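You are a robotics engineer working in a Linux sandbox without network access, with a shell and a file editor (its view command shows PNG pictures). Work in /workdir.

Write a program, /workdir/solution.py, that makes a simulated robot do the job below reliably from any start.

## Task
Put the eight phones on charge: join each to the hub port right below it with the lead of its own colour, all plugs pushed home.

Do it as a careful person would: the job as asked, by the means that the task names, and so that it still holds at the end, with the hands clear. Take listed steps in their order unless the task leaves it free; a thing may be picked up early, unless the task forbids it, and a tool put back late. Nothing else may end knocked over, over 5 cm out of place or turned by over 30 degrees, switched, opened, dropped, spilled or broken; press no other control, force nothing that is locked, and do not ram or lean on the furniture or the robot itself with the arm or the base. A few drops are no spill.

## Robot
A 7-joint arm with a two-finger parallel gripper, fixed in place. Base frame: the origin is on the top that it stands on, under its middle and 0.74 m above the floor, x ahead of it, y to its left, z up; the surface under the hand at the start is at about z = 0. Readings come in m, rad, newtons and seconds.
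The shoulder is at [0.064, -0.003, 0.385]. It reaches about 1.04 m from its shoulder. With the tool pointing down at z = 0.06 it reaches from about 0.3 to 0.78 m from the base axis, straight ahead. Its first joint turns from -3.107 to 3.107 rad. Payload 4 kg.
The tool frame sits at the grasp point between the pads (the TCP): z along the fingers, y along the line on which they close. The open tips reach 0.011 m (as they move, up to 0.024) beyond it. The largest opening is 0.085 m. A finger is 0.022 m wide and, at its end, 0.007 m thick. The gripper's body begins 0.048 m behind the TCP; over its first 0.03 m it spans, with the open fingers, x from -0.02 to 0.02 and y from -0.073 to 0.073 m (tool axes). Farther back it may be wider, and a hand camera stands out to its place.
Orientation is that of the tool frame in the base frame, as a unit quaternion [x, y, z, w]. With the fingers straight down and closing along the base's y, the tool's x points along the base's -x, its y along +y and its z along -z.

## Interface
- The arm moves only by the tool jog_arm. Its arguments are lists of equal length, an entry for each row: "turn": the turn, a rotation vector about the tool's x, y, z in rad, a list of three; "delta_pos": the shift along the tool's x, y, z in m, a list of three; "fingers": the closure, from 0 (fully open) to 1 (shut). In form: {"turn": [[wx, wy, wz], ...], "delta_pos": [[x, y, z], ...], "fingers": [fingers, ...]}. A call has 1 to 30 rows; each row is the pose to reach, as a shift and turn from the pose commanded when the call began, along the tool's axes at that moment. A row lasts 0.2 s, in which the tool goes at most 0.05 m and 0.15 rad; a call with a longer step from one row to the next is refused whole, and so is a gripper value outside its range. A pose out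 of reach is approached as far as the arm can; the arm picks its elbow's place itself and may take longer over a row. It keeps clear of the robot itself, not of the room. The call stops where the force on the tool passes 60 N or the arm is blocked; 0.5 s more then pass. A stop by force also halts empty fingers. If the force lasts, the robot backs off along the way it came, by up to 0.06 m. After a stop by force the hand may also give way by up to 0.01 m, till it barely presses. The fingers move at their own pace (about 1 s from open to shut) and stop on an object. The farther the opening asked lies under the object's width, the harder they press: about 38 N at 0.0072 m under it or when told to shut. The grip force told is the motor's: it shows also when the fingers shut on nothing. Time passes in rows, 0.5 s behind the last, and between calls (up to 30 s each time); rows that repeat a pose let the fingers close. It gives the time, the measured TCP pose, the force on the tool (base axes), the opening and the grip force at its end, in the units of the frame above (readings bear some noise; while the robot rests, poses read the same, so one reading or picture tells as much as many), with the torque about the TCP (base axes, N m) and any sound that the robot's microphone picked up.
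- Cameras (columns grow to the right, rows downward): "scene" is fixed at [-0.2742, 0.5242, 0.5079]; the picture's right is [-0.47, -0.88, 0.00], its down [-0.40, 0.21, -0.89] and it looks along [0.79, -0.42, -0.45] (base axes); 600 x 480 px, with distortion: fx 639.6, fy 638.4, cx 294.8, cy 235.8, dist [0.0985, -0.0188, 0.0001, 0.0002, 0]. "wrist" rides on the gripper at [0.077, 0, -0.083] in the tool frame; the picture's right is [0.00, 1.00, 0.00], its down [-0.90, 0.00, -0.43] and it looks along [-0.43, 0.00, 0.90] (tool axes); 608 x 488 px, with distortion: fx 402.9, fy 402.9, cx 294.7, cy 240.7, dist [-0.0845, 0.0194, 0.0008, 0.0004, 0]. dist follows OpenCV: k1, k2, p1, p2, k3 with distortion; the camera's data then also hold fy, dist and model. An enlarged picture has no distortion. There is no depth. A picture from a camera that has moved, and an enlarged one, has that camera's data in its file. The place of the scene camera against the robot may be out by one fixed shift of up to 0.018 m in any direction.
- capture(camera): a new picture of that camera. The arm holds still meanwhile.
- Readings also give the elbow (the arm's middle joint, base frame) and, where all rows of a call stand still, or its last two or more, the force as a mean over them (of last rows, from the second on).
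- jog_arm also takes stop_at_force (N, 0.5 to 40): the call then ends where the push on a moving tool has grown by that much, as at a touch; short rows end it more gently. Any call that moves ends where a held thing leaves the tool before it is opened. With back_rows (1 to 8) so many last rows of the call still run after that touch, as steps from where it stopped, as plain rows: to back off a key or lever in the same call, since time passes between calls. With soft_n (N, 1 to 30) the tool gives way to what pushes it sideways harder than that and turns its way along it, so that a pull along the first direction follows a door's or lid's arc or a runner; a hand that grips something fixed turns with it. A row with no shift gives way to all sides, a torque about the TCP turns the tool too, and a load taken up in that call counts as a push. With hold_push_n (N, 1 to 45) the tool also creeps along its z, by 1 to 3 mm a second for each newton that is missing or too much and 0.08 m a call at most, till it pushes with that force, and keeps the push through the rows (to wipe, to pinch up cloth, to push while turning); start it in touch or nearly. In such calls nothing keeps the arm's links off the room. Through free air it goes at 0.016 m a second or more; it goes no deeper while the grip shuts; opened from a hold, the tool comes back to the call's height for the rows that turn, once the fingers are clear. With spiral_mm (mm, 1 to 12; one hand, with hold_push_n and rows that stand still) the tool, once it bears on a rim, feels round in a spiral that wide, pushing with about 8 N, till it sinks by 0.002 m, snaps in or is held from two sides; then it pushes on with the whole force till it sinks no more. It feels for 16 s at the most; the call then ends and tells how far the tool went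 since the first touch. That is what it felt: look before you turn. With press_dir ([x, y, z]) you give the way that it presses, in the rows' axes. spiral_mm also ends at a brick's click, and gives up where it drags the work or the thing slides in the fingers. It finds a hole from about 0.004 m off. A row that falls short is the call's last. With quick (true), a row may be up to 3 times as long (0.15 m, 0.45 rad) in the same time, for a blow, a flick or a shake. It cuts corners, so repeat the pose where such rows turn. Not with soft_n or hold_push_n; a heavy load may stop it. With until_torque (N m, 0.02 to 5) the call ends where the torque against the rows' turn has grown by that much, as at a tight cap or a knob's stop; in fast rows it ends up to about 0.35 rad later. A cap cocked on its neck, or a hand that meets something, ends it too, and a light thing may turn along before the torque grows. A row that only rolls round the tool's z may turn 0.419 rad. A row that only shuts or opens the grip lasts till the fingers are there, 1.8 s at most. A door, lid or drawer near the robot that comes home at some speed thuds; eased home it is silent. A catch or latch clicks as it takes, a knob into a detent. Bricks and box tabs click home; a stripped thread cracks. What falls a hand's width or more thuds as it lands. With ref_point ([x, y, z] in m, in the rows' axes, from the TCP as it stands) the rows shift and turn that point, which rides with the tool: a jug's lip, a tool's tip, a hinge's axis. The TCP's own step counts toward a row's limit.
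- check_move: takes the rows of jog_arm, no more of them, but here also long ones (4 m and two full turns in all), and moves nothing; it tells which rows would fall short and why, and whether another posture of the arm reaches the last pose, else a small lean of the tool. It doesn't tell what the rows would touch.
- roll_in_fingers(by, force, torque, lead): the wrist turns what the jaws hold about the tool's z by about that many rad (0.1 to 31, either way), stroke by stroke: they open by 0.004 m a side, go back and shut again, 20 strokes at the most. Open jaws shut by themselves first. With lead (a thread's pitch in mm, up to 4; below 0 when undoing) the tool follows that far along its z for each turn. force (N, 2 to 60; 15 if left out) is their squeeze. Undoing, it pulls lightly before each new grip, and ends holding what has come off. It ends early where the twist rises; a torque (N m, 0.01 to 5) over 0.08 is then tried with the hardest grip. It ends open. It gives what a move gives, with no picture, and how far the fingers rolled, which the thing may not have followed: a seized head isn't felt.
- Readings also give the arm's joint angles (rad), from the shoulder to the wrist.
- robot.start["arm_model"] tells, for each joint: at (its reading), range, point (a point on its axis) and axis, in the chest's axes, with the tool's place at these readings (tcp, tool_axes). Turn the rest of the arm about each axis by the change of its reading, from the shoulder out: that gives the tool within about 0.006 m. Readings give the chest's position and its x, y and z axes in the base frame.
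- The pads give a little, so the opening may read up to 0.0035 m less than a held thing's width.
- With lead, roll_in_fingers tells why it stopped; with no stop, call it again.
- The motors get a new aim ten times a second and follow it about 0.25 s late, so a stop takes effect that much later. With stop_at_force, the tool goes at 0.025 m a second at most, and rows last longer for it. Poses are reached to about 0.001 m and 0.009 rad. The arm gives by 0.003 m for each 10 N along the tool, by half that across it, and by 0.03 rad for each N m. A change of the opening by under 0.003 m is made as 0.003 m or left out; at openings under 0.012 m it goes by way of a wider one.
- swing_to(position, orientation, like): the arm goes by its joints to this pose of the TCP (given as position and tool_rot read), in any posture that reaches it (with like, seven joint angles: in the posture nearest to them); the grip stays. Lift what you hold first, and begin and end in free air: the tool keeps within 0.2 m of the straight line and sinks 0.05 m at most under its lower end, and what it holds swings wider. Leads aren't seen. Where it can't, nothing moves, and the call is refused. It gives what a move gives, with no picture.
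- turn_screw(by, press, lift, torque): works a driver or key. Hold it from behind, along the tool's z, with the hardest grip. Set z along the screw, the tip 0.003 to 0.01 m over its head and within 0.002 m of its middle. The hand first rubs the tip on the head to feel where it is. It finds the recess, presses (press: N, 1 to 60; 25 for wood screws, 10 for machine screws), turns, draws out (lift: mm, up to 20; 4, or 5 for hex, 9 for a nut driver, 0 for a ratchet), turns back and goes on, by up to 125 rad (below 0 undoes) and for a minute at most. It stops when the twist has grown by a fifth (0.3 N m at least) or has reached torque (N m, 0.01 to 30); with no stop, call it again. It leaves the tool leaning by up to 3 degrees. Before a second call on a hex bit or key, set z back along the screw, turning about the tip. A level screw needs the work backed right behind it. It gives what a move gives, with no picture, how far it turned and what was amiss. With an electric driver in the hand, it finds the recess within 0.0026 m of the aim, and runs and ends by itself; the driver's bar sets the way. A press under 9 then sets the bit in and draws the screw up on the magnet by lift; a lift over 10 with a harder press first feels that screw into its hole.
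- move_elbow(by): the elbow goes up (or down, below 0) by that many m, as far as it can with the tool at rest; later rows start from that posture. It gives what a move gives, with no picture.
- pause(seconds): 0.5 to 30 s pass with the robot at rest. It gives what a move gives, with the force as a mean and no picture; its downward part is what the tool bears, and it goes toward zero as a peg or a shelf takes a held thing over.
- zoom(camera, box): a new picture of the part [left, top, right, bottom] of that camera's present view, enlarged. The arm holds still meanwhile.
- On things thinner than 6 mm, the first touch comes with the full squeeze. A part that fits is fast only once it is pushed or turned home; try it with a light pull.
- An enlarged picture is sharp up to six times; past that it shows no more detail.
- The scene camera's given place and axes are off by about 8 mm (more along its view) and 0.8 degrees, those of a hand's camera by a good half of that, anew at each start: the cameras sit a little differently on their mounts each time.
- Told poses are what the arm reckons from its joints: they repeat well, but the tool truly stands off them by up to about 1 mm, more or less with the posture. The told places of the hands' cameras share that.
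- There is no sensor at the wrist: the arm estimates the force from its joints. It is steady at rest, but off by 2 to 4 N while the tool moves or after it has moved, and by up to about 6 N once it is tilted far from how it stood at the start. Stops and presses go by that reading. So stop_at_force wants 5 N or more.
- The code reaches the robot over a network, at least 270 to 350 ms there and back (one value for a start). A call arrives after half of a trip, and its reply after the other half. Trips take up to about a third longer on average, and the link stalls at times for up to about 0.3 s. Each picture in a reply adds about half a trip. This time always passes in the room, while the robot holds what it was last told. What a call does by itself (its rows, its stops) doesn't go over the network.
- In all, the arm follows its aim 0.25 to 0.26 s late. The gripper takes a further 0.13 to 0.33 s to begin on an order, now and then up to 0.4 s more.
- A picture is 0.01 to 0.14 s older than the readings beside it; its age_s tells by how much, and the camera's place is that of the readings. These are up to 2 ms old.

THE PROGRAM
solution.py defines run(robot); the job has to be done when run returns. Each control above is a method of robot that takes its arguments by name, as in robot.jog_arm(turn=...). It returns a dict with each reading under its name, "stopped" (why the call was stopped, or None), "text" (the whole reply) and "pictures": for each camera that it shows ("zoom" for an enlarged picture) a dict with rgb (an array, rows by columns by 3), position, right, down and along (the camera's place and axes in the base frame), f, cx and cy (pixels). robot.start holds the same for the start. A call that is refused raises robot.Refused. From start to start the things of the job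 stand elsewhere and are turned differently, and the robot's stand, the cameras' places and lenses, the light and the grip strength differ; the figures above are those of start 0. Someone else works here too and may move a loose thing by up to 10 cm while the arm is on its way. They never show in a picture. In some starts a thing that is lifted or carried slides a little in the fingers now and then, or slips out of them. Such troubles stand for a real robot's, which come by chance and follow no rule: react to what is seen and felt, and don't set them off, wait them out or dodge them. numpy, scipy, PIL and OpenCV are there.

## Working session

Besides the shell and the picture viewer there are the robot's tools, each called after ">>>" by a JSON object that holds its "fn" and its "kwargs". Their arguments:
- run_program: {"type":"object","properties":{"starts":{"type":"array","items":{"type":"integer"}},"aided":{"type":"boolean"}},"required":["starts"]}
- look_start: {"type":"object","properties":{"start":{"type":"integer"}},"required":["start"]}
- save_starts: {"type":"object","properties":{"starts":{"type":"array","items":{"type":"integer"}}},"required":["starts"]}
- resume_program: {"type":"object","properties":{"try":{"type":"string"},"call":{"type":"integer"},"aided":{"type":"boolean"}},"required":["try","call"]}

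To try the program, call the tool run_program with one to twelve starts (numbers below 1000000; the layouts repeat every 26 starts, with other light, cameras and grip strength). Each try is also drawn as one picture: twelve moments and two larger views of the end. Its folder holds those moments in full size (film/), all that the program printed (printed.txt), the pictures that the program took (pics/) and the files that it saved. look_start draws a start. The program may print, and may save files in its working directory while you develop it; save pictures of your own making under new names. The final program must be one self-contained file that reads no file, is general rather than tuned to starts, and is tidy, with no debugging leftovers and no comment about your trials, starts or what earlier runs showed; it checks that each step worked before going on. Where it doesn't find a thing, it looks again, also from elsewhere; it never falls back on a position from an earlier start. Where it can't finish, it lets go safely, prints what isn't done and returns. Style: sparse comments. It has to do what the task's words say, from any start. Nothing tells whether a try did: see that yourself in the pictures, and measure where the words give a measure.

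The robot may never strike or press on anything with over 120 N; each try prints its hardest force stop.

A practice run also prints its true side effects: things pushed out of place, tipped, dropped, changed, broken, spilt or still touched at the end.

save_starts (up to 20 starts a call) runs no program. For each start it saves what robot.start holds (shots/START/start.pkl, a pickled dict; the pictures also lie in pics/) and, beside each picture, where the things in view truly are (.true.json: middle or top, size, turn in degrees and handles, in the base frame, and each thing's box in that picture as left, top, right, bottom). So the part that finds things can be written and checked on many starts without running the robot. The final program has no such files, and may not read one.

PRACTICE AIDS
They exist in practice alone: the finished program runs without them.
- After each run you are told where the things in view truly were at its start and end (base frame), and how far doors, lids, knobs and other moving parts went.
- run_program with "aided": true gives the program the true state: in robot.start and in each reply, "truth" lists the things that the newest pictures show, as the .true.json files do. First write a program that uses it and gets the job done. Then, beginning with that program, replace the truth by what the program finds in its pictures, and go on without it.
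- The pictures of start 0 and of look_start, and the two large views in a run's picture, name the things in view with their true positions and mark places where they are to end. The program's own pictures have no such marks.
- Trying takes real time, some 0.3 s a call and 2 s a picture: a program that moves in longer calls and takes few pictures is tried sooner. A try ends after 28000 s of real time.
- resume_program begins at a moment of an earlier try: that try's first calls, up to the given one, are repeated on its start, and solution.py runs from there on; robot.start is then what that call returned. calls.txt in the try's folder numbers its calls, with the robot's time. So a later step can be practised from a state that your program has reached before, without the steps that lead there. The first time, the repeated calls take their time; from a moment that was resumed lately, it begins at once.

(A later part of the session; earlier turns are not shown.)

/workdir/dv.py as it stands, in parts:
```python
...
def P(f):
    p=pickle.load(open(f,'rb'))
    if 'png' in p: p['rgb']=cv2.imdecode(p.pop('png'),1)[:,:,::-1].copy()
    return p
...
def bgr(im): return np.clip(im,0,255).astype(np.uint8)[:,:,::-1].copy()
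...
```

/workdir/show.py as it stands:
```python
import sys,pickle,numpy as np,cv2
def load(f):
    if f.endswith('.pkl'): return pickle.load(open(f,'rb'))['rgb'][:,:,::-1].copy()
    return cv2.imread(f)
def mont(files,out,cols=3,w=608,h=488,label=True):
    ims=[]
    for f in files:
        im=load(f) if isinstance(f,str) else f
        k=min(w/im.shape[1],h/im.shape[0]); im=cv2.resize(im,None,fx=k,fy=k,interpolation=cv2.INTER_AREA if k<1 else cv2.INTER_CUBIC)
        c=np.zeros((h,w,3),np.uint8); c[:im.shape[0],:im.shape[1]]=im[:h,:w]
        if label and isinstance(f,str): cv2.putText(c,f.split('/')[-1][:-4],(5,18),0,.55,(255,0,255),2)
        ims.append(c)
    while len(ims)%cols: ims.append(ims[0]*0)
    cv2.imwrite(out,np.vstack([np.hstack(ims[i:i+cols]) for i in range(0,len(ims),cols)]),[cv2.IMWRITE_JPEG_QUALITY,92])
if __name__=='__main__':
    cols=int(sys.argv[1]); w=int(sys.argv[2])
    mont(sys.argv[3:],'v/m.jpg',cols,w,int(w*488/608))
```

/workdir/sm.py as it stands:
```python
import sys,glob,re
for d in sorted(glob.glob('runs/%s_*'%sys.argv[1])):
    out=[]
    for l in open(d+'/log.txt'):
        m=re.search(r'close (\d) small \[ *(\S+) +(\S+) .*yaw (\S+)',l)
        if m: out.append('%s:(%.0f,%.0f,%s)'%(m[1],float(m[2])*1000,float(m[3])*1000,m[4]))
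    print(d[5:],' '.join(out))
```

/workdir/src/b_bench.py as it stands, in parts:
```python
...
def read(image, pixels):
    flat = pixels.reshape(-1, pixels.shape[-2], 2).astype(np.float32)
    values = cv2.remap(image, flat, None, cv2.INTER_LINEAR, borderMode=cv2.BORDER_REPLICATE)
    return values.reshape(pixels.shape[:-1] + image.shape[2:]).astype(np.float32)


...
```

>>> {"fn": "run_program", "kwargs": {"starts": [6,7,9,10,13,14,15,16], "aided": true}}

```text
start 6: the program ran to its end; ended at 2068 s after 1296 calls; force stops 0; side effects: none; picture: runs/030_start6/film.png
truly, at the start (base frame, m): red charging lead middle [0.366, 0.109, 0.002]; wide red plug middle [0.34, 0.177, 0.004], turned 7.0 degrees; small red plug middle [0.374, 0.18, 0.004], turned 7.0 degrees; yellow charging lead middle [0.56, 0.192, 0.002]; wide yellow plug middle [0.54, 0.261, 0.004], turned 3.0 degrees; small yellow plug middle [0.574, 0.262, 0.004], turned 3.0 degrees; blue charging lead middle [0.284, 0.113, 0.002]; wide blue plug middle [0.271, 0.184, 0.004], turned -3.0 degrees; small blue plug middle [0.305, 0.181, 0.004], turned -3.0 degrees; white charging lead middle [0.41, 0.192, 0.002]; wide white plug middle [0.406, 0.264, 0.004], turned -10.0 degrees; small white plug middle [0.439, 0.257, 0.004], turned -10.0 degrees; green charging lead middle [0.679, 0.102, 0.002]; wide green plug middle [0.678, 0.174, 0.004], turned -13.0 degrees; small green plug middle [0.711, 0.165, 0.004], turned -13.0 degrees; purple charging lead middle [0.803, 0.137, 0.002]
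truly, at the end (base frame, m): red charging lead middle [0.32, 0.271, 0.048]; wide red plug middle [0.297, 0.292, 0.032], turned 0.0 degrees; small red plug middle [0.298, 0.345, 0.079], turned 0.0 degrees; yellow charging lead middle [0.386, 0.274, 0.044]; wide yellow plug middle [0.363, 0.292, 0.032], turned 0.0 degrees; small yellow plug middle [0.363, 0.345, 0.079], turned 0.0 degrees; blue charging lead middle [0.453, 0.274, 0.045]; wide blue plug middle [0.429, 0.292, 0.032], turned 0.0 degrees; small blue plug middle [0.429, 0.345, 0.079], turned 0.0 degrees; white charging lead middle [0.519, 0.275, 0.045]; wide white plug middle [0.495, 0.292, 0.032], turned 0.0 degrees; small white plug middle [0.495, 0.345, 0.079], turned 0.0 degrees; green charging lead middle [0.583, 0.268, 0.047]; wide green plug middle [0.561, 0.292, 0.032], turned 0.0 degrees; small green plug middle [0.561, 0.345, 0.079], turned 0.0 degrees; purple charging lead middle [0.647, 0.261, 0.047]
All phones are on charge.

start 7: the program ran to its end; ended at 1870 s after 1197 calls; force stops 0; side effects: none; picture: runs/030_start7/film.png
truly, at the start (base frame, m): red charging lead middle [0.323, 0.146, 0.002]; wide red plug middle [0.348, 0.215, 0.004], turned -31.0 degrees; small red plug middle [0.374, 0.194, 0.004], turned -32.0 degrees; yellow charging lead middle [0.566, 0.2, 0.002]; wide yellow plug middle [0.546, 0.27, 0.004], turned 3.0 degrees; small yellow plug middle [0.58, 0.27, 0.004], turned 3.0 degrees; blue charging lead middle [0.292, 0.146, 0.004]; wide blue plug middle [0.262, 0.209, 0.004], turned 9.0 degrees; small blue plug middle [0.293, 0.219, 0.004], turned 11.0 degrees; white charging lead middle [0.518, 0.143, 0.002]; wide white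 plug middle [0.495, 0.212, 0.004], turned 5.0 degrees; small white plug middle [0.529, 0.214, 0.004], turned 5.0 degrees; green charging lead middle [0.693, 0.14, 0.003]; wide green plug middle [0.677, 0.21, 0.005], turned 0.0 degrees; small green plug middle [0.711, 0.208, 0.004], turned -1.0 degrees; purple charging lead middle [0.778, 0.237, 0.002]
truly, at the end (base frame, m): red charging lead middle [0.321, 0.326, 0.045]; wide red plug middle [0.297, 0.342, 0.032], turned 0.0 degrees; small red plug middle [0.297, 0.395, 0.079], turned 0.0 degrees; yellow charging lead middle [0.387, 0.325, 0.044]; wide yellow plug middle [0.363, 0.342, 0.032], turned 0.0 degrees; small yellow plug middle [0.363, 0.395, 0.079], turned 0.0 degrees; blue charging lead middle [0.447, 0.31, 0.058]; wide blue plug middle [0.429, 0.342, 0.032], turned 0.0 degrees; small blue plug middle [0.429, 0.395, 0.079], turned 0.0 degrees; white charging lead middle [0.519, 0.324, 0.045]; wide white plug middle [0.495, 0.342, 0.032], turned 0.0 degrees; small white plug middle [0.495, 0.395, 0.079], turned 0.0 degrees; green charging lead middle [0.589, 0.328, 0.048]; wide green plug middle [0.561, 0.342, 0.032], turned 0.0 degrees; small green plug middle [0.561, 0.395, 0.079], turned 0.0 degrees; purple charging lead middle [0.65, 0.324, 0.044]
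All phones are on charge.

start 9: the program ran to its end; ended at 1231 s after 754 calls; force stops 0; side effects: none; picture: runs/030_start9/film.png
truly, at the start (base frame, m): red charging lead middle [0.369, 0.203, 0.002]; wide red plug middle [0.34, 0.269, 0.004], turned 10.0 degrees; small red plug middle [0.373, 0.274, 0.004], turned 10.0 degrees; yellow charging lead middle [0.574, 0.191, 0.002]; wide yellow plug middle [0.545, 0.258, 0.004], turned 10.0 degrees; small yellow plug middle [0.579, 0.262, 0.004], turned 10.0 degrees; blue charging lead middle [0.273, 0.239, 0.002]; wide blue plug middle [0.261, 0.311, 0.004], turned -4.0 degrees; small blue plug middle [0.295, 0.307, 0.004], turned -4.0 degrees; white charging lead middle [0.436, 0.237, 0.002]; wide white plug middle [0.409, 0.305, 0.004], turned 8.0 degrees; small white plug middle [0.443, 0.308, 0.004], turned 8.0 degrees; green charging lead middle [0.692, 0.167, 0.002]; wide green plug middle [0.699, 0.239, 0.004], turned -19.0 degrees; small green plug middle [0.731, 0.227, 0.004], turned -19.0 degrees; purple charging lead middle [0.759, 0.225, 0.002]
truly, at the end (base frame, m): red charging lead middle [0.323, 0.334, 0.055]; wide red plug middle [0.297, 0.342, 0.032], turned 0.0 degrees; small red plug middle [0.297, 0.395, 0.079], turned 0.0 degrees; yellow charging lead middle [0.386, 0.329, 0.046]; wide yellow plug middle [0.363, 0.34, 0.032], turned -2.0 degrees; small yellow plug middle [0.363, 0.395, 0.079], turned 0.0 degrees; blue charging lead middle [0.453, 0.321, 0.048]; wide blue plug middle [0.429, 0.342, 0.032], turned 0.0 degrees; small blue plug middle [0.429, 0.395, 0.079], turned 0.0 degrees; white charging lead middle [0.519, 0.324, 0.044]; wide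 white plug middle [0.495, 0.342, 0.032], turned 0.0 degrees; small white plug middle [0.495, 0.395, 0.079], turned 0.0 degrees; green charging lead middle [0.585, 0.315, 0.048]; wide green plug middle [0.561, 0.342, 0.032], turned 0.0 degrees; small green plug middle [0.561, 0.395, 0.079], turned 0.0 degrees; purple charging lead middle [0.65, 0.325, 0.044]
All phones are on charge.

start 10: the program ran to its end; ended at 1295 s after 834 calls; force stops 0; side effects: none; picture: runs/030_start10/film.png
truly, at the start (base frame, m): red charging lead middle [0.287, -0.142, 0.002]; wide red plug middle [0.323, -0.079, 0.004], turned -43.0 degrees; small red plug middle [0.347, -0.103, 0.004], turned -43.0 degrees; yellow charging lead middle [0.5, -0.226, 0.002]; wide yellow plug middle [0.536, -0.163, 0.004], turned -43.0 degrees; small yellow plug middle [0.56, -0.187, 0.004], turned -43.0 degrees; blue charging lead middle [0.314, -0.051, 0.002]; wide blue plug middle [0.368, -0.007, 0.004], turned -59.0 degrees; small blue plug middle [0.385, -0.037, 0.004], turned -60.0 degrees; white charging lead middle [0.363, -0.134, 0.002]; wide white plug middle [0.414, -0.082, 0.004], turned -58.0 degrees; small white plug middle [0.431, -0.111, 0.004], turned -58.0 degrees; green charging lead middle [0.491, -0.367, 0.002]; wide green plug middle [0.523, -0.302, 0.004], turned -40.0 degrees; small green plug middle [0.548, -0.325, 0.004], turned -40.0 degrees; purple charging lead middle [0.599, -0.408, 0.002]
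truly, at the end (base frame, m): red charging lead middle [0.384, 0.002, 0.043]; wide red plug middle [0.381, 0.032, 0.032], turned -45.0 degrees; small red plug middle [0.419, 0.069, 0.079], turned -45.0 degrees; yellow charging lead middle [0.433, -0.042, 0.043]; wide yellow plug middle [0.428, -0.015, 0.032], turned -45.0 degrees; small yellow plug middle [0.465, 0.023, 0.079], turned -45.0 degrees; blue charging lead middle [0.463, -0.096, 0.052]; wide blue plug middle [0.475, -0.062, 0.032], turned -45.0 degrees; small blue plug middle [0.512, -0.023, 0.079], turned -45.0 degrees; white charging lead middle [0.528, -0.137, 0.045]; wide white plug middle [0.521, -0.108, 0.032], turned -45.0 degrees; small white plug middle [0.559, -0.07, 0.079], turned -45.0 degrees; green charging lead middle [0.573, -0.183, 0.044]; wide green plug middle [0.568, -0.155, 0.032], turned -45.0 degrees; small green plug middle [0.605, -0.117, 0.079], turned -45.0 degrees; purple charging lead middle [0.614, -0.236, 0.047]
All phones are on charge.

start 13: the program ran to its end; ended at 1290 s after 787 calls; force stops 0; side effects: none; picture: runs/030_start13/film.png
truly, at the start (base frame, m): red charging lead middle [0.267, 0.153, 0.002]; wide red plug middle [0.287, 0.222, 0.004], turned -29.0 degrees; small red plug middle [0.316, 0.205, 0.004], turned -30.0 degrees; yellow charging lead middle [0.528, 0.222, 0.002]; wide yellow plug middle [0.494, 0.286, 0.004], turned 15.0 degrees; small yellow plug middle [0.527, 0.293, 0.004], turned 14.0 degrees; blue charging lead middle [0.27, 0.235, 0.002]; wide blue plug middle [0.276, 0.298, 0.004], turned -1.0 degrees; small blue plug middle [0.31, 0.296, 0.004], turned -2.0 degrees; white charging lead middle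 [0.381, 0.18, 0.002]; wide white plug middle [0.362, 0.25, 0.004], turned 1.0 degrees; small white plug middle [0.396, 0.25, 0.004], turned 1.0 degrees; green charging lead middle [0.668, 0.146, 0.002]; wide green plug middle [0.638, 0.212, 0.004], turned 11.0 degrees; small green plug middle [0.672, 0.218, 0.004], turned 11.0 degrees; purple charging lead middle [0.725, 0.13, 0.002]
truly, at the end (base frame, m): red charging lead middle [0.272, 0.321, 0.047]; wide red plug middle [0.247, 0.342, 0.032], turned 0.0 degrees; small red plug middle [0.248, 0.395, 0.079], turned 0.0 degrees; yellow charging lead middle [0.336, 0.326, 0.044]; wide yellow plug middle [0.313, 0.342, 0.032], turned 0.0 degrees; small yellow plug middle [0.313, 0.395, 0.079], turned 0.0 degrees; blue charging lead middle [0.383, 0.309, 0.044]; wide blue plug middle [0.379, 0.342, 0.032], turned 0.0 degrees; small blue plug middle [0.379, 0.395, 0.079], turned 0.0 degrees; white charging lead middle [0.469, 0.323, 0.045]; wide white plug middle [0.445, 0.342, 0.032], turned 0.0 degrees; small white plug middle [0.445, 0.395, 0.079], turned 0.0 degrees; green charging lead middle [0.535, 0.318, 0.041]; wide green plug middle [0.511, 0.342, 0.032], turned 0.0 degrees; small green plug middle [0.512, 0.395, 0.078], turned 1.0 degrees; purple charging lead middle [0.603, 0.327, 0.047]
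All phones are on charge.

start 14: the program ran to its end; ended at 1481 s after 1024 calls; force stops 0; side effects: none; picture: runs/030_start14/film.png
truly, at the start (base frame, m): red charging lead middle [0.292, 0.198, 0.002]; wide red plug middle [0.287, 0.269, 0.004], turned -9.0 degrees; small red plug middle [0.32, 0.263, 0.004], turned -9.0 degrees; yellow charging lead middle [0.511, 0.212, 0.002]; wide yellow plug middle [0.494, 0.282, 0.004], turned 0.0 degrees; small yellow plug middle [0.528, 0.281, 0.004], turned 0.0 degrees; blue charging lead middle [0.221, 0.131, 0.002]; wide blue plug middle [0.206, 0.202, 0.004], turned -1.0 degrees; small blue plug middle [0.24, 0.2, 0.004], turned -1.0 degrees; white charging lead middle [0.36, 0.194, 0.002]; wide white plug middle [0.358, 0.266, 0.004], turned -12.0 degrees; small white plug middle [0.391, 0.258, 0.004], turned -12.0 degrees; green charging lead middle [0.622, 0.167, 0.002]; wide green plug middle [0.64, 0.237, 0.004], turned -27.0 degrees; small green plug middle [0.669, 0.221, 0.004], turned -27.0 degrees; purple charging lead middle [0.708, 0.228, 0.002]
truly, at the end (base frame, m): red charging lead middle [0.272, 0.323, 0.047]; wide red plug middle [0.247, 0.342, 0.032], turned 0.0 degrees; small red plug middle [0.248, 0.395, 0.079], turned 0.0 degrees; yellow charging lead middle [0.336, 0.327, 0.045]; wide yellow plug middle [0.313, 0.342, 0.032], turned 0.0 degrees; small yellow plug middle [0.313, 0.395, 0.079], turned 0.0 degrees; blue charging lead middle [0.4, 0.31, 0.053]; wide blue plug middle [0.379, 0.342, 0.032], turned 0.0 degrees; small blue plug middle [0.38, 0.395, 0.079], turned 0.0 degrees; white charging lead middle [0.468, 0.315, 0.048]; wide white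 plug middle [0.445, 0.342, 0.032], turned 0.0 degrees; small white plug middle [0.445, 0.395, 0.079], turned 0.0 degrees; green charging lead middle [0.535, 0.32, 0.045]; wide green plug middle [0.511, 0.342, 0.032], turned 0.0 degrees; small green plug middle [0.512, 0.395, 0.079], turned 0.0 degrees; purple charging lead middle [0.601, 0.324, 0.044]
Not on charge: the phones at ports [8].

start 15: the program ran to its end; ended at 2997 s after 2024 calls; force stops 0; side effects: none; picture: runs/030_start15/film.png
truly, at the start (base frame, m): red charging lead middle [0.296, 0.166, 0.003]; wide red plug middle [0.292, 0.238, 0.005], turned -9.0 degrees; small red plug middle [0.32, 0.231, 0.004], turned -7.0 degrees; yellow charging lead middle [0.495, 0.24, 0.002]; wide yellow plug middle [0.499, 0.312, 0.004], turned -17.0 degrees; small yellow plug middle [0.531, 0.301, 0.004], turned -17.0 degrees; blue charging lead middle [0.212, 0.232, 0.002]; wide blue plug middle [0.205, 0.304, 0.004], turned -7.0 degrees; small blue plug middle [0.238, 0.298, 0.004], turned -7.0 degrees; white charging lead middle [0.294, 0.234, 0.002]; wide white plug middle [0.285, 0.304, 0.004], turned -7.0 degrees; small white plug middle [0.32, 0.302, 0.004], turned -8.0 degrees; green charging lead middle [0.645, 0.226, 0.002]; wide green plug middle [0.635, 0.298, 0.004], turned -5.0 degrees; small green plug middle [0.669, 0.294, 0.004], turned -5.0 degrees; purple charging lead middle [0.733, 0.122, 0.002]
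truly, at the end (base frame, m): red charging lead middle [0.271, 0.33, 0.045]; wide red plug middle [0.247, 0.342, 0.032], turned 0.0 degrees; small red plug middle [0.247, 0.395, 0.079], turned 0.0 degrees; yellow charging lead middle [0.339, 0.332, 0.051]; wide yellow plug middle [0.313, 0.342, 0.032], turned 0.0 degrees; small yellow plug middle [0.313, 0.395, 0.079], turned 0.0 degrees; blue charging lead middle [0.401, 0.319, 0.047]; wide blue plug middle [0.379, 0.342, 0.032], turned 0.0 degrees; small blue plug middle [0.38, 0.395, 0.079], turned 0.0 degrees; white charging lead middle [0.469, 0.315, 0.047]; wide white plug middle [0.445, 0.342, 0.032], turned 0.0 degrees; small white plug middle [0.446, 0.395, 0.079], turned 0.0 degrees; green charging lead middle [0.533, 0.322, 0.043]; wide green plug middle [0.511, 0.342, 0.032], turned 0.0 degrees; small green plug middle [0.511, 0.395, 0.079], turned 0.0 degrees; purple charging lead middle [0.605, 0.335, 0.051]
CRASH ValueError('zero-size array to reduction operation minimum which has no identity')

start 16: the program ran to its end; ended at 1144 s after 733 calls; force stops 0; side effects: none; picture: runs/030_start16/film.png
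truly, at the start (base frame, m): red charging lead middle [0.349, 0.213, 0.002]; wide red plug middle [0.337, 0.284, 0.004], turned -4.0 degrees; small red plug middle [0.371, 0.281, 0.004], turned -4.0 degrees; yellow charging lead middle [0.575, 0.246, 0.006]; wide yellow plug middle [0.547, 0.312, 0.004], turned 8.0 degrees; small yellow plug middle [0.581, 0.316, 0.004], turned 8.0 degrees; blue charging lead middle [0.253, 0.154, 0.002]; wide blue plug middle [0.256, 0.226, 0.004], turned -16.0 degrees; small blue plug middle [0.288, 0.215, 0.004], turned -16.0 degrees; white charging lead middle [0.418, 0.195, 0.002]; wide white plug middle [0.405, 0.266, 0.004], turned -3.0 degrees; small white plug middle [0.438, 0.263, 0.004], turned -3.0 degrees; green charging lead middle [0.708, 0.241, 0.002]; wide green plug middle [0.689, 0.311, 0.004], turned 1.0 degrees; small green plug middle [0.723, 0.31, 0.004], turned 1.0 degrees; purple charging lead middle [0.786, 0.232, 0.002]
truly, at the end (base frame, m): red charging lead middle [0.321, 0.32, 0.047]; wide red plug middle [0.297, 0.342, 0.032], turned 0.0 degrees; small red plug middle [0.297, 0.395, 0.079], turned 0.0 degrees; yellow charging lead middle [0.384, 0.31, 0.053]; wide yellow plug middle [0.363, 0.342, 0.032], turned 0.0 degrees; small yellow plug middle [0.364, 0.395, 0.079], turned 0.0 degrees; blue charging lead middle [0.453, 0.326, 0.045]; wide blue plug middle [0.429, 0.342, 0.032], turned 0.0 degrees; small blue plug middle [0.429, 0.395, 0.079], turned 0.0 degrees; white charging lead middle [0.518, 0.322, 0.045]; wide white plug middle [0.495, 0.342, 0.032], turned 0.0 degrees; small white plug middle [0.495, 0.395, 0.079], turned 0.0 degrees; green charging lead middle [0.585, 0.318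, 0.044]; wide green plug middle [0.561, 0.342, 0.032], turned 0.0 degrees; small green plug middle [0.562, 0.395, 0.079], turned 0.0 degrees; purple charging lead middle [0.65, 0.326, 0.044]
All phones are on charge.
```

```bash
cd /workdir && python3 lg.py 030 | cut -c1-2600; python3 sm.py 030
```

```text
030_start6 1295|408  |0: d2 d3 (35 x-3.2 y0.1 z-1.4 t90).* (42 x-2.7 y-0.8 z-1.4 t90).* |1: (55 x-3.1 y1.2 z-1.0 t90).* (62 x-3.0 y-0.8 z-0.9 t90).* |2: d6 (81 x-3.2 y1.2 z-1.6 t90).* (88 x-2.8 y0.7 z-0.7 t91).* |3: (101 x-3.2 y0.8 z-1.6 t91).* (108 x-3.1 y0.3 z-1.2 t90).* |4: d6 d7 (133 x-2.6 y0.9 z-0.1 t90).* (140 x-2.8 y0.8 z-1.0 t89). (141 x-2.4 y0.5 z-1.3 t89).* |5:.*.* |6:..*..* |7: l7.....* [718|209 unplug (array([ 0.0332, -0.0462,  0.0035]), 0.08)] {723|209 ['heard: pop']}.....*.*. [843|237 unplug None] {848|237 ['heard: pop, pop']} l7.....* <976|274 the plug is no longer there> <985|278 the plug is no longer there> <994|282 the plug is no longer there> <1003|286 the plug is no longer there> <1012|290 the plug is no longer there> <1021|294 the plug is no longer there> <1030|298 the plug is no longer there> <1039|302 the plug is no longer there> |0: |1: |2: |3: |4: |5: |6: |7: l7 {1134|354 ['heard: pop']}.....* <1240|383 the plug is no longer there>.*
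030_start7 1196|405  |0: d2.*.* |1: l3 d6.*.* |2: l2.* (142 x-0.1 y0.9 z0.1 t87).* |3: <423|152 the plug is no longer there>.*.* |4: d4 d4 l4 d7.*.* |5:..... <813|279 the plug did not go in>.*.* |6: d6.*.* {1035|359 ['heard: pop']}....* |7:.....*.*
030_start9 753|246  |0: d2.*.* |1: d3 d6.*.* |2:.*.* |3:.*.* |4: d7.*.* |5:.*.* |6:.*.* |7: [579|181 unplug None] <583|181 the plug is not square in the > [592|185 unplug (array([ 0.1319, -0.0325,  0.004 ]), -1.77)] <596|185 the plug is not square in the > [605|189 unplug (array([ 0.1323, -0.0326,  0.004 ]), -1.77)] <609|189 the plug is not square in the > [620|194 unplug None] <624|194 the plug is not square in the > [635|199 unplug None] <639|199 the plug is not square in the > [650|204 unplug None] <654|204 the plug is not square in the >..*
030_start10 833|285  |0: d2 l3 l0.*.* |1:.*.* |2: d6.*.* |3: l7.*.* |4: l6.*.* |5:.*.* |6:.*.* |7:.*.*
030_start13 786|238  |0: l2.*.* |1: d3.*.* |2: d6 l6.*.* |3:.*.* |4: d7 (133 x-0.1 y-0.1 z0.7 t94).*.* |5:.* [505|156 unplug (array([ 0.0177, -0.0173,  0.0035]), 0.39)] {510|156 ['heard: pop']}. [554|169 press].*.* |6:.*.....* |7:.*.*
030_start14 1023|402  |0: l2 d3.*.* |1:.*.* |2: d6.*.* |3:.*.* |4: l7.*.* |5:.*.* |6:.*.* |7:.* <689|227 the plug is no longer there> <698|231 the plug is no longer there> <707|235 the plug is no longer there> <716|239 the plug is no longer there> <725|243 the plug is no longer there> <734|247 the plug is no longer there> <743|251 the plug is no longer there> <754|256 the plug is no longer there> |0: |1: |2: |3: |4: |5: |6: |7: <811|292 the plug is no longer there> <820|296 the plug is no longer there> <829|300 the plug is no longer there> <838|304 the plug is no longer there> <847|308 the plug is no longer there> <856|312 the plug is no longer there> <865|316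 the plug is no longer there> <874|320 the plug is no longer there> |0: |1: |2: |3: |4: |5: |6: |7: <931|356 the plug is no longer there> <940|360 the plug is no longer there> <949|364 the plug is no longer there> <958|368 the plug is no longer there> <967|372 the plug is no longer there> <976|376 the plug is no longer there> <985|380 the plug is no longer there> <994|384 the plug is no longer there>
030_start15 2024|801  |0: d2 d0 l0 d3.*.* |1: d6.* [241|76 unplug (array([-0.0238, -0.033 ,  0.0035]), 1.13)] {246|76 ['heard: pop']}~ l1 d7.*.* |2: l2.*.* |3:.*.* |4:.*.* |5:.*.* |6:.*.* |7: [790|255 unplug None] <794|255 the plug is not square in the >... l7 <923|300 the lead is no longer there> l7 <966|320 the lead is no longer there> l7~ <1012|340 stopped in row 4: the force on> l7 <1057|360 the lead is no longer there> l7 <1101|380 the lead is no longer there> l7 <1145|400 the lead is no longer there> l7 <1188|420 the lead is no longer there> |0: |1: |2: |3: |4: |5: |6: |7: l7 <1279|472 the lead is no longer there> l7~ <1324|492 stopped in row 4: the force on> l7~ <1371|512 stopped in row 4: the force on> l7~ <1418|532 stopped in row 4: the force on> l7 <1462|552 the lead is no longer there> l7 <1506|572 the lead is no longer there> l7 l7 <1598|610 the lead is no longer there> l7 l7 <1689|648 the lead is no longer there> |0: |1: |2: |3: |4: |5: |6: |7: l7 l7 <1803|706 the lead is no longer there> l7 <1846|726 the lead is no longer there> l7 l7 <1936|764 the lead is no longer there> l7
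   ValueError: zero-size array to reduction operation minimum which has no identity
030_start16 732|248  |0: l2 d3.*.* |1: d6.*.* |2:.*.* |3: d7.*.* |4:.*.* |5:.*.* |6:.*.* |7:.*.*
030_start10 0:(52,-45,-0) 1:(41,-24,1) 2:(74,-75,-1) 3:(69,-89,-0) 4:(58,-34,-0) 5:(87,-94,-58) 6:(63,-58,-27) 7:(56,-106,-60)
030_start13 0:(79,-74,-1) 1:(56,-35,0) 2:(81,-86,0) 3:(79,-70,-1) 4:(69,-53,-0) 5:(75,-64,-33) 6:(69,-87,-45) 7:(60,-82,-31)
030_start14 0:(82,-81,-0) 1:(73,-59,-1) 2:(70,-90,0) 3:(83,-80,-0) 4:(87,-94,-0) 5:(85,-87,-52) 6:(81,-79,-45)
030_start15 0:(50,-36,-1) 1:(60,-69,0) 2:(56,-52,-0) 3:(86,-85,-1) 4:(94,-126,-0) 5:(45,-29,-1) 6:(78,-73,-42)
030_start16 0:(83,-86,-0) 1:(44,-28,-1) 2:(51,-43,-0) 3:(86,-89,-1) 4:(83,-70,-1) 5:(84,-74,-45) 6:(76,-65,-36) 7:(60,-85,-36)
030_start6 0:(85,-87,1) 1:(41,-23,0) 2:(80,-72,-1) 3:(79,-73,-0) 4:(87,-94,-0) 5:(78,-70,-38) 6:(74,-54,-32) 7:(59,-86,-35) 7:(59,-85,-34)
030_start7 0:(69,-52,-0) 1:(73,-60,-0) 2:(73,-91,1) 3:(72,-86,-0) 4:(71,-81,-0) 5:(90,-71,-44) 6:(73,-83,-44) 7:(61,-80,-30)
030_start9 0:(82,-77,-0) 1:(76,-64,0) 2:(82,-75,-0) 3:(80,-71,-1) 4:(86,-88,-0) 5:(86,-91,-55) 6:(77,-68,-39)
```

```bash
cd /workdir && sed -i 's/ .\*yaw (\\S+)/ .*? yaw (\\S+)/' sm.py && awk -F'[[|]' '$2>=760 && $2<=1180' runs/030_start7/log.txt | grep -v "scan\|shift\|before\|standoff" | cut -c1-150 | awk '/push/{printf "%s/%s ", $4,$5; p=1; next} {if(p)print ""; p=0; print}' | sed 's/\([0-9]\.[0-9]\)000/\1/g'
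```

```text
[761|274] close 5 wide [ 0.1262 -0.0463  0.0043] yaw 6 pitch 2 score 0.76 0.95 no truth
[764|274] grip wide 0.0160 tilt 0.25 strain 0.014 [-2.6988 -1.0031  0.7   ] [-1.1136 -0.1119  0.7706] [ 0.3  1.5 -0.3  0.3  0.   1.2 -1.8]
3.9/6.2 8.7/5.5 12.5/5.1 16.8/5.0 20.8/5.0 24.7/4.7 6.8/5.6 10.6/5.2 11.4/3.6 14.6/3.1 18.8/3.0 22.6/2.7 8.2/7.6 11.9/7.5 16.0/7.3 8.0/7.6 11.9/7.5 17.1/7.3 6.4/7.5 10.1/7.4 15.0/7.2 
[813|279] SETBACK 5 the plug did not go in
[820|281] inspect 5 [-1000, -1000]
[861|301] close 5 wide [-0.0036 -0.0523  0.0059] yaw -5 pitch 11 score 0.72 0.90 no truth
[864|301] grip wide 0.0160 tilt 0.15 strain -0.081 [-1.4013  1.0984  0.9   ] [0.0024 0.5977 0.8504] [ 0.5  1.2 -0.1  1.   0.1  0.9 -2.2]
8.8/7.6 11.3/5.9 12.1/4.1 16.6/2.9 
[873|302]   ! jog_arm None ['heard: snap']
14.9/-0.8 18.2/-1.0 
[880|304] inspect 5 [np.float64(-0.0), -1000]
[887|308] close 5 small [ 0.0895 -0.0714  0.0035] yaw -44 pitch 0 score 0.77 1.00 no truth
[890|308] grip small 0.0121 tilt 0.15 strain -0.057 [0.1971 2.5002 0.8   ] [ 0.0257 -0.0981  0.1863] [ 0.4  1.3 -0.   0.9 -0.1  0.9 -2.7]
8.3/5.0 12.0/3.9 14.0/2.7 
[898|309]   ! jog_arm None ['heard: snap']
15.0/-0.8 
[904|311] inspect 5 [np.float64(-0.3), np.float64(-1.0)]
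[904|311] === port 6 1444.6
[907|313] inspect 6 [-1000, -1000]
[943|330] park 6 drag 6 [ 0.2088 -0.3048  0.002 ] [ 0.2  -0.39  0.  ] 0.0
[949|331] grip cable 0.0020 tilt 0.15 strain -0.194 [-1.0001  0.0988  1.6   ] [0.7033 0.1033 0.286 ] [-0.3  1.1 -0.7  1.8  1.2  0.9  0.3]
[994|351] close 6 wide [-0.236  -0.2916  0.004 ] yaw 12 pitch -0 score 0.77 1.10 no truth
[997|351] grip wide 0.0160 tilt 0.15 strain -0.144 [-1.2997 -0.3015  0.5   ] [-0.2766 -0.4443  0.1834] [-0.2  0.9 -0.2  2.   0.2  0.3 -1.6]
6.6/6.6 11.4/6.1 12.6/4.1 
[1007|352]   ! jog_arm None ['heard: snap']
14.6/-0.8 15.6/-0.8 
[1014|354] inspect 6 [np.float64(-0.3), -1000]
[1021|358] close 6 small [ 0.0734 -0.0827  0.0037] yaw -44 pitch -1 score 0.78 1.04 no truth
[1024|358] grip small 0.0121 tilt 0.30 strain -0.061 [0.899 0.901 0.1  ] [ 0.1858 -0.1164  0.0517] [ 0.2  1.3 -0.2  0.9 -0.   0.7 -2.6]
4.6/5.7 9.7/5.5 15.3/5.3 
[1032|359]   ! jog_arm None ['heard: snap']
[1035|359]   ! jog_arm None ['heard: pop']
7.6/6.6 11.6/6.2 15.1/6.2 7.3/6.5 11.6/6.4 15.5/6.2 6.4/6.3 12.9/6.3 17.1/6.1 6.7/5.8 9.2/4.3 11.7/2.8 
[1064|363]   ! jog_arm None ['heard: snap']
12.4/-0.1 16.8/-0.3 
[1071|365] inspect 6 [np.float64(-0.5), np.float64(-1.0)]
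[1071|365] === port 7 1695.4
[1074|367] inspect 7 [-1000, -1000]
[1091|375] close 7 wide [-0.07   -0.2708  0.0043] yaw 10 pitch -1 score 0.68 1.02 no truth
[1094|375] grip wide 0.0160 tilt 0.40 strain -0.066 [-0.9991 -0.8012 -1.7   ] [ 0.2626 -0.2969 -0.1205] [-0.3  1.3 -0.4  0.9  0.   1.  -1.3]
7.9/8.6 11.7/8.6 16.5/8.4 9.2/7.0 12.8/6.5 16.5/4.9 19.4/4.0 22.5/3.7 6.3/8.9 11.3/8.8 14.4/8.7 18.6/8.6 6.2/8.9 10.3/8.8 16.7/8.7 9.3/6.8 9.4/5.3 13.3/4.1 18.1/3.8 
[1140|380]   ! jog_arm None ['heard: snap']
17.7/-0.3 
[1146|382] inspect 7 [np.float64(-1.0), -1000]
[1153|386] close 7 small [ 0.0606 -0.0798  0.0035] yaw -30 pitch 0 score 0.77 1.02 no truth
[1156|386] grip small 0.0121 tilt 0.55 strain -0.037 [-1.6987 -1.102  -2.8   ] [0.0728 0.9741 0.322 ] [ 0.1  1.4 -0.4  0.7 -0.1  0.7 -2.1]
3.0/4.9 7.2/3.8 10.9/2.8 14.6/2.4 
[1165|387]   ! jog_arm None ['heard: snap']
13.9/-1.9 19.3/-1.9 
[1172|389] inspect 7 [np.float64(-0.8), np.float64(-0.0)]
[1175|391] inspect 7 [np.float64(-1.0), np.float64(-1.0)]
[1178|393] inspect 6 [np.float64(-0.3), np.float64(-0.8)]
```

```bash
cd /workdir && python3 - <<'EOF'
import glob,re,numpy as np
for d in sorted(glob.glob('runs/030_*')):
    L=open(d+'/log.txt').read().split('\n'); pend=[]; rows={}
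    for l in L:
        if 'standoff' in l: pend.append(l)
        if ' inspect ' in l:
            k=int(l.split()[2])
            for p in pend:
                w=p.replace('[ ','[').split(); v=[float(x) for x in re.findall(r'-?\d+\.\d*',p)]
                rows.setdefault((k,w[2]),[]).append('%.0f/%.1f'%(v[0]*100,-v[3]))
            pend=[]
    print(d[9:])
    for kind in ('wide','small'):
        print('  ',kind,' | '.join(' '.join((rows.get((k,kind),[])[:1]+rows.get((k,kind),[])[-1:]) if k<7 else rows.get((k,kind),[])[:3]+rows.get((k,kind),[])[-1:]) for k in range(8)))
EOF
```

```text
start10
   wide 29/-0.2 110/-0.5 | 32/-0.8 113/-0.5 | 27/-0.5 106/-1.0 | 28/-0.5 108/-0.8 | 31/-0.5 91/-0.2 | 28/-0.2 95/-0.8 | 28/-0.2 116/-0.2 | 30/-0.5 100/-1.0 97/-1.0 98/-1.0
   small 41/0.8 117/-1.0 | 40/0.8 126/-0.8 | 37/1.0 117/-1.0 | 48/3.5 125/-1.0 | 44/1.0 109/-1.0 | 41/1.2 114/-1.0 | 40/1.2 124/-0.8 | 49/1.0 50/1.2 65/-0.8 66/-0.8
start13
   wide 29/-0.5 104/-0.2 | 30/-0.2 114/-0.5 | 27/-0.8 92/-0.8 | 29/-0.0 105/-0.5 | 31/-0.5 89/-1.0 | 30/-0.5 102/-0.0 | 28/-0.2 112/-0.5 | 31/-0.8 93/-1.0 95/-1.0 95/-1.0
   small 43/0.8 117/-0.8 | 43/0.5 126/-1.0 | 40/0.5 109/-1.0 | 46/5.5 126/-1.0 | 40/0.8 109/-0.0 | 40/0.8 113/-1.0 | 40/0.5 126/-1.0 | 44/0.8 45/0.8 65/-0.8 66/-0.8
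start14
   wide 26/8.0 102/-0.5 | 29/-0.5 105/-0.2 | 26/-0.0 101/-0.5 | 26/-0.5 102/-0.5 | 29/0.5 91/-1.0 | 27/-0.2 97/-0.2 | 27/-0.0 110/-0.2 | 28/-0.2 97/-0.8 97/-0.8 97/-1.0
   small 39/0.8 117/-1.0 | 37/1.0 124/-1.0 | 40/1.0 112/-1.0 | 46/5.5 128/-0.8 | 41/-0.8 106/-1.0 | 37/1.0 111/-1.0 | 37/-1.0 125/-0.5 | 41/-1.0 41/-1.0 42/-0.8 42/-1.0
start15
   wide 27/0.2 105/-0.2 | 32/-0.2 110/-0.2 | 27/-0.2 96/-1.0 | 28/-0.2 102/-0.2 | 31/-0.2 96/-0.2 | 28/-0.2 100/-0.2 | 29/-0.5 111/-0.2 | 30/-0.2 30/7.2 47/-0.5 39/7.0
   small 39/1.2 115/-1.0 | 37/1.0 123/-0.8 | 40/1.0 114/-1.0 | 41/6.2 126/-1.0 | 43/1.2 104/-0.8 | 46/1.2 110/-1.0 | 40/1.0 124/-0.2 | 57/1.2 53/1.0 54/1.0 50/0.5
start16
   wide 26/7.8 107/-0.2 | 26/-0.0 119/-0.2 | 27/-0.5 112/-1.0 | 25/7.0 98/-0.5 | 28/-0.5 99/-0.8 | 26/-0.2 103/-0.2 | 25/-0.5 118/-0.2 | 28/-0.2 100/-0.8 103/-0.8 102/-0.8
   small 36/-0.8 117/-0.5 | 36/-0.8 126/-0.8 | 36/-1.0 117/-1.0 | 41/6.0 128/-0.8 | 35/2.8 111/-0.5 | 36/1.0 114/-0.8 | 37/-0.8 126/-0.8 | 44/1.2 43/1.0 63/-0.0 64/-0.5
start6
   wide 25/6.2 80/-1.0 | 23/-1.0 107/-1.0 | 27/-0.8 98/-1.0 | 25/6.5 101/-0.5 | 27/-0.2 91/-1.0 | 26/-1.0 96/-0.5 | 25/-0.8 115/-0.8 | 25/5.8 74/-1.0 33/6.0 67/-1.0
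   small 38/-0.5 89/-1.0 | 35/-0.2 111/-1.0 | 40/0.2 110/-1.0 | 46/0.5 126/-1.0 | 41/0.8 94/-0.8 | 36/0.5 109/-1.0 | 37/-0.0 124/-1.0 | 38/-0.5 37/4.0 42/3.5 60/-1.0
start7
   wide 29/-0.0 101/-0.0 | 29/-0.2 105/-0.0 | 30/-0.0 105/-0.8 | 28/7.2 102/-0.2 | 29/-0.5 90/-0.2 | 28/-0.2 95/-0.2 | 27/-0.2 110/-0.2 | 31/-0.5 99/-1.0 99/-0.8 91/-1.0
   small 41/1.2 110/-0.8 | 41/1.0 122/-0.8 | 38/1.0 111/-1.0 | 50/5.2 125/-0.8 | 45/0.5 102/-0.8 | 40/1.0 108/-1.0 | 43/1.0 122/-0.8 | 55/1.0 53/1.0 65/-0.0 64/-1.0
start9
   wide 34/8.0 101/-0.2 | 33/-0.0 91/1.5 | 30/-0.0 97/-0.0 | 30/-0.2 104/-0.2 | 33/-0.5 92/-1.0 | 30/-0.0 97/-0.2 | 30/-0.2 110/-0.2 | 32/-0.5 34/-0.5 33/-0.5 91/-1.0
   small 44/1.2 115/-0.5 | 44/1.2 121/-0.8 | 43/1.2 112/-0.5 | 50/1.5 125/-0.8 | 44/1.0 102/-0.8 | 45/1.2 108/-0.8 | 45/1.0 123/-0.5 | 58/1.2 59/1.2 57/1.2 58/1.5
```

```bash
cd /workdir && grep -n "" runs/030_start9/log.txt | awk -F'[[|]' '$2>=150 && $2<=260' | grep -v "scan\|shift\|standoff" | cut -c1-130 | tail -19; python3 - <<'EOF'
from dv import *
fs=['runs/030_start14/p%03d.pkl'%n for n in (226,227)]+['runs/030_start15/p%03d.pkl'%n for n in (300,)]+['runs/030_start6/p%03d.pkl'%n for n in (235,273)]+['runs/030_start7/p%03d.pkl'%n for n in (376,387)]
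ims=[bgr(P(f)['rgb']) for f in fs]
import glob
m=cv2.imread(sorted(glob.glob('runs/030_start15/map*'))[-1]); ims.append(cv2.resize(m[:244,496:800],(608,488)))
mont(ims,'v/m.jpg',4,456,366)
EOF
```

```text
65:[209|68]   push -0.0020 3.1000 4.2000 False
66:[210|68]   push 0.0020 9.4000 2.6000 False
67:[211|68]   push 0.0055 11.6000 1.2000 False
68:[212|68]   ! jog_arm None ['heard: snap']
69:[212|68]   push 0.0090 14.0000 -1.9000 True
70:[213|68]   push 0.0120 17.5000 -2.1000 True
73:[219|70] inspect 1 [np.float64(1.5), np.float64(-0.5)]
74:[219|70] === port 2 385.6000
77:[222|72] inspect 2 [-1000, -1000]
79:[239|80] close 2 wide [-0.1036 -0.2497  0.0043] yaw 14 pitch 2 score 0.80 1.10 TRUE[ 0.9  0.6 -0.3] dyaw -0 tilt 90
80:[242|80] grip wide 0.0160 tilt 0.15 strain -0.020 [2.2992 0.603  0.2   ] [ 0.1456 -0.2386  0.0898] [ 0.1  0.9 -0.1  2.4  0.2 -0
81:[248|81] before TRUE[-0.2  0.4 -0.1] dyaw 0 tilt 92
82:[249|81]   push -0.0020 5.8000 6.4000 False
83:[250|81]   push 0.0020 10.0000 4.9000 False
84:[251|81]   push 0.0055 13.7000 4.0000 False
85:[252|81]   ! jog_arm None ['heard: snap']
86:[252|81]   push 0.0090 12.3000 -0.3000 True
87:[253|81]   push 0.0120 16.4000 -0.4000 True
90:[259|83] inspect 2 [np.float64(-0.0), -1000]
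```

View /workdir/v/m.jpg

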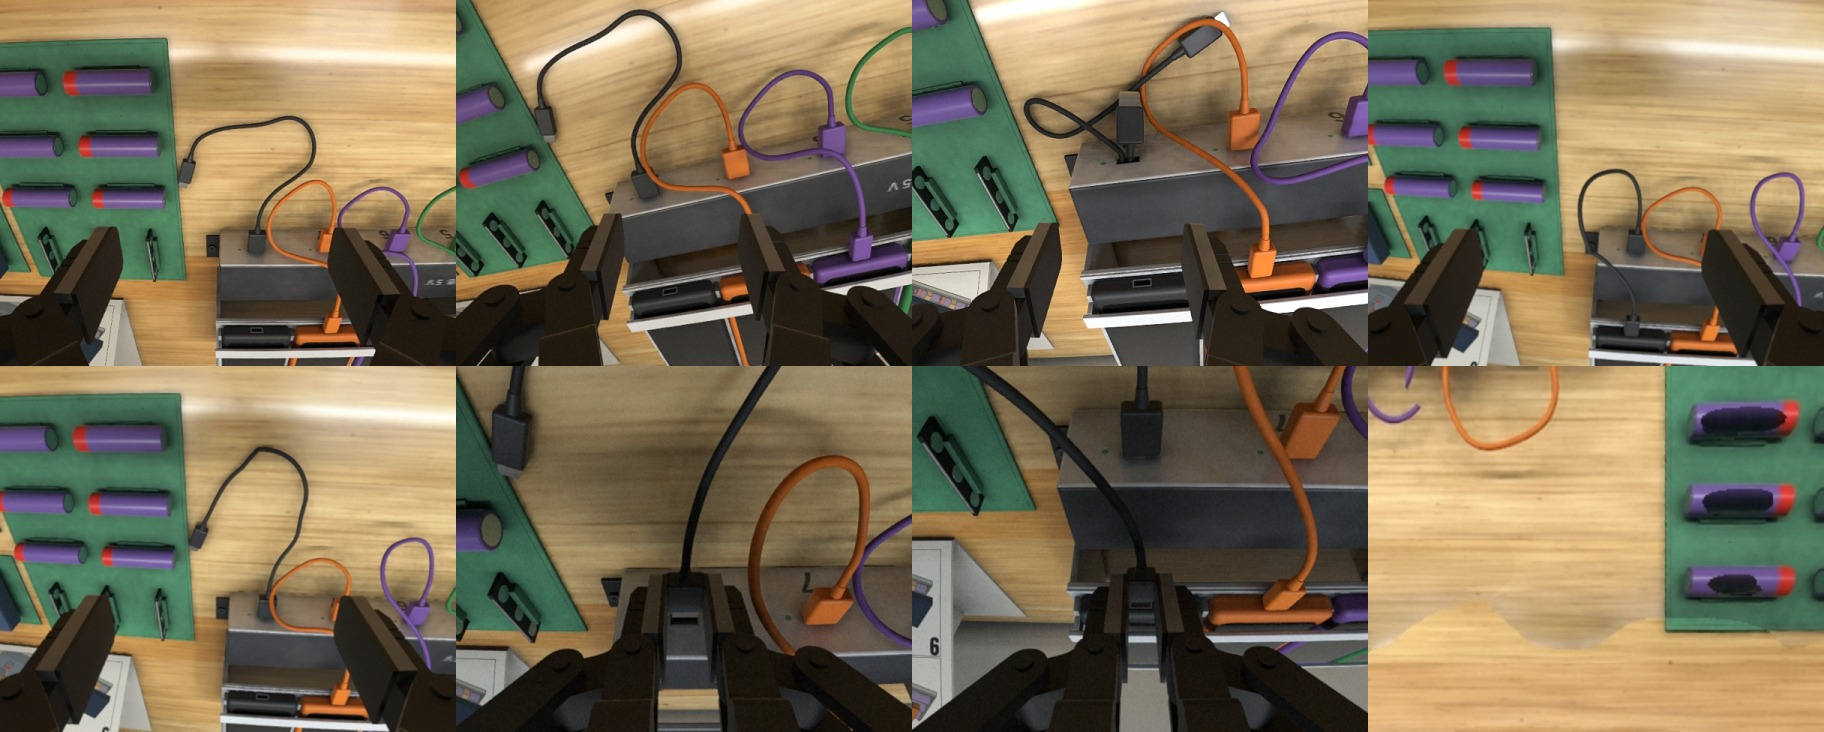

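```bash
cd /workdir && cat > lx.sh <<'EOF'
#!/bin/bash
# lx.sh run from to
awk -F'[[|]' -v a=$2 -v b=$3 '$2>=a && $2<=b' runs/$1/log.txt | grep -v "scan\|shift\|before *$\|standoff" | sed 's/np.float64//g; s/\([0-9]\.[0-9]\)000/\1/g' | cut -c1-${4:-150} | awk '$2=="push"{printf "%s/%s%s ", $4,$5,($7==""?"":"("$7$8")"); p=1; next} {if(p)print ""; p=0; print}'
EOF
chmod +x lx.sh; ./lx.sh 030_start15 795 880; ./lx.sh 030_start9 170 209; python3 - <<'EOF'
from dv import *
fs=['runs/030_start15/p%03d.pkl'%n for n in (274,275,276,277,278,279)]+['runs/030_start9/p%03d.pkl'%n for n in (63,69)]
ims=[bgr(P(f)['rgb']) for f in fs]
mont(ims,'v/m.jpg',4,456,366)
EOF
```

```text
[799|257] inspect 7 [-1000, -1000]
[842|277] close 7 wide [-0.123  -0.2645  0.0054] yaw 175 pitch 8 score 0.54 0.72 no truth
[845|277] grip wide 0.0160 tilt 0.20 strain -0.184 [-1.      0.0006  2.3   ] [-0.0317 -0.31   -0.0194] [-0.2  1.2 -0.8  1.5  1.1  0.9  0.5]
[852|278] before no truth
4.0/5.6 7.8/5.4 11.8/5.4 16.2/5.1 18.6/5.1 21.3/3.7 
[863|279] before no truth
7.1/4.8 11.1/4.8 15.9/4.6 19.3/4.4 23.2/4.3 
[873|280] before no truth
4.3/4.1 6.1/2.2 9.2/1.2 15.2/0.7 18.0/0.4 22.2/0.1 [173|60] close 1 wide [ 0.1814 -0.0945  0.004 ] yaw 10 pitch 0 score 0.76 1.03 TRUE[0.6 0.7 0. ] dyaw 0 tilt 90
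[176|60] grip wide 0.0160 tilt 0.15 strain -0.188 [1.3975 1.9018 4.    ] [ 0.1111  0.1961 -0.1519] [ 0.2  1.1 -0.2  1.5  0.1  0.5 -1.9]
[182|61] before TRUE[-0.7  0.7  0.7] dyaw 0 tilt 90
5.9/6.4 8.5/4.9 12.4/4.0 17.6/3.1 19.1/1.5 
[188|61]   ! jog_arm None ['heard: snap']
21.1/0.2 
[194|63] inspect 1 [(1.5), -1000]
[201|67] close 1 small [ 0.076  -0.0645  0.0035] yaw -35 pitch -0 score 0.75 1.07 TRUE[-0.8  0.2  0.5] dyaw 0 tilt 90
[204|67] grip small 0.0120 tilt 0.15 strain -0.161 [1.9988 0.9026 0.2   ] [-0.0741  0.6193  0.3376] [ 0.6  0.9 -0.   1.9 -0.2  0.1 -2.6]
[208|68] before TRUE[-0.2 -0.7 -0. ] dyaw 0 tilt 90
3.1/4.2 
```

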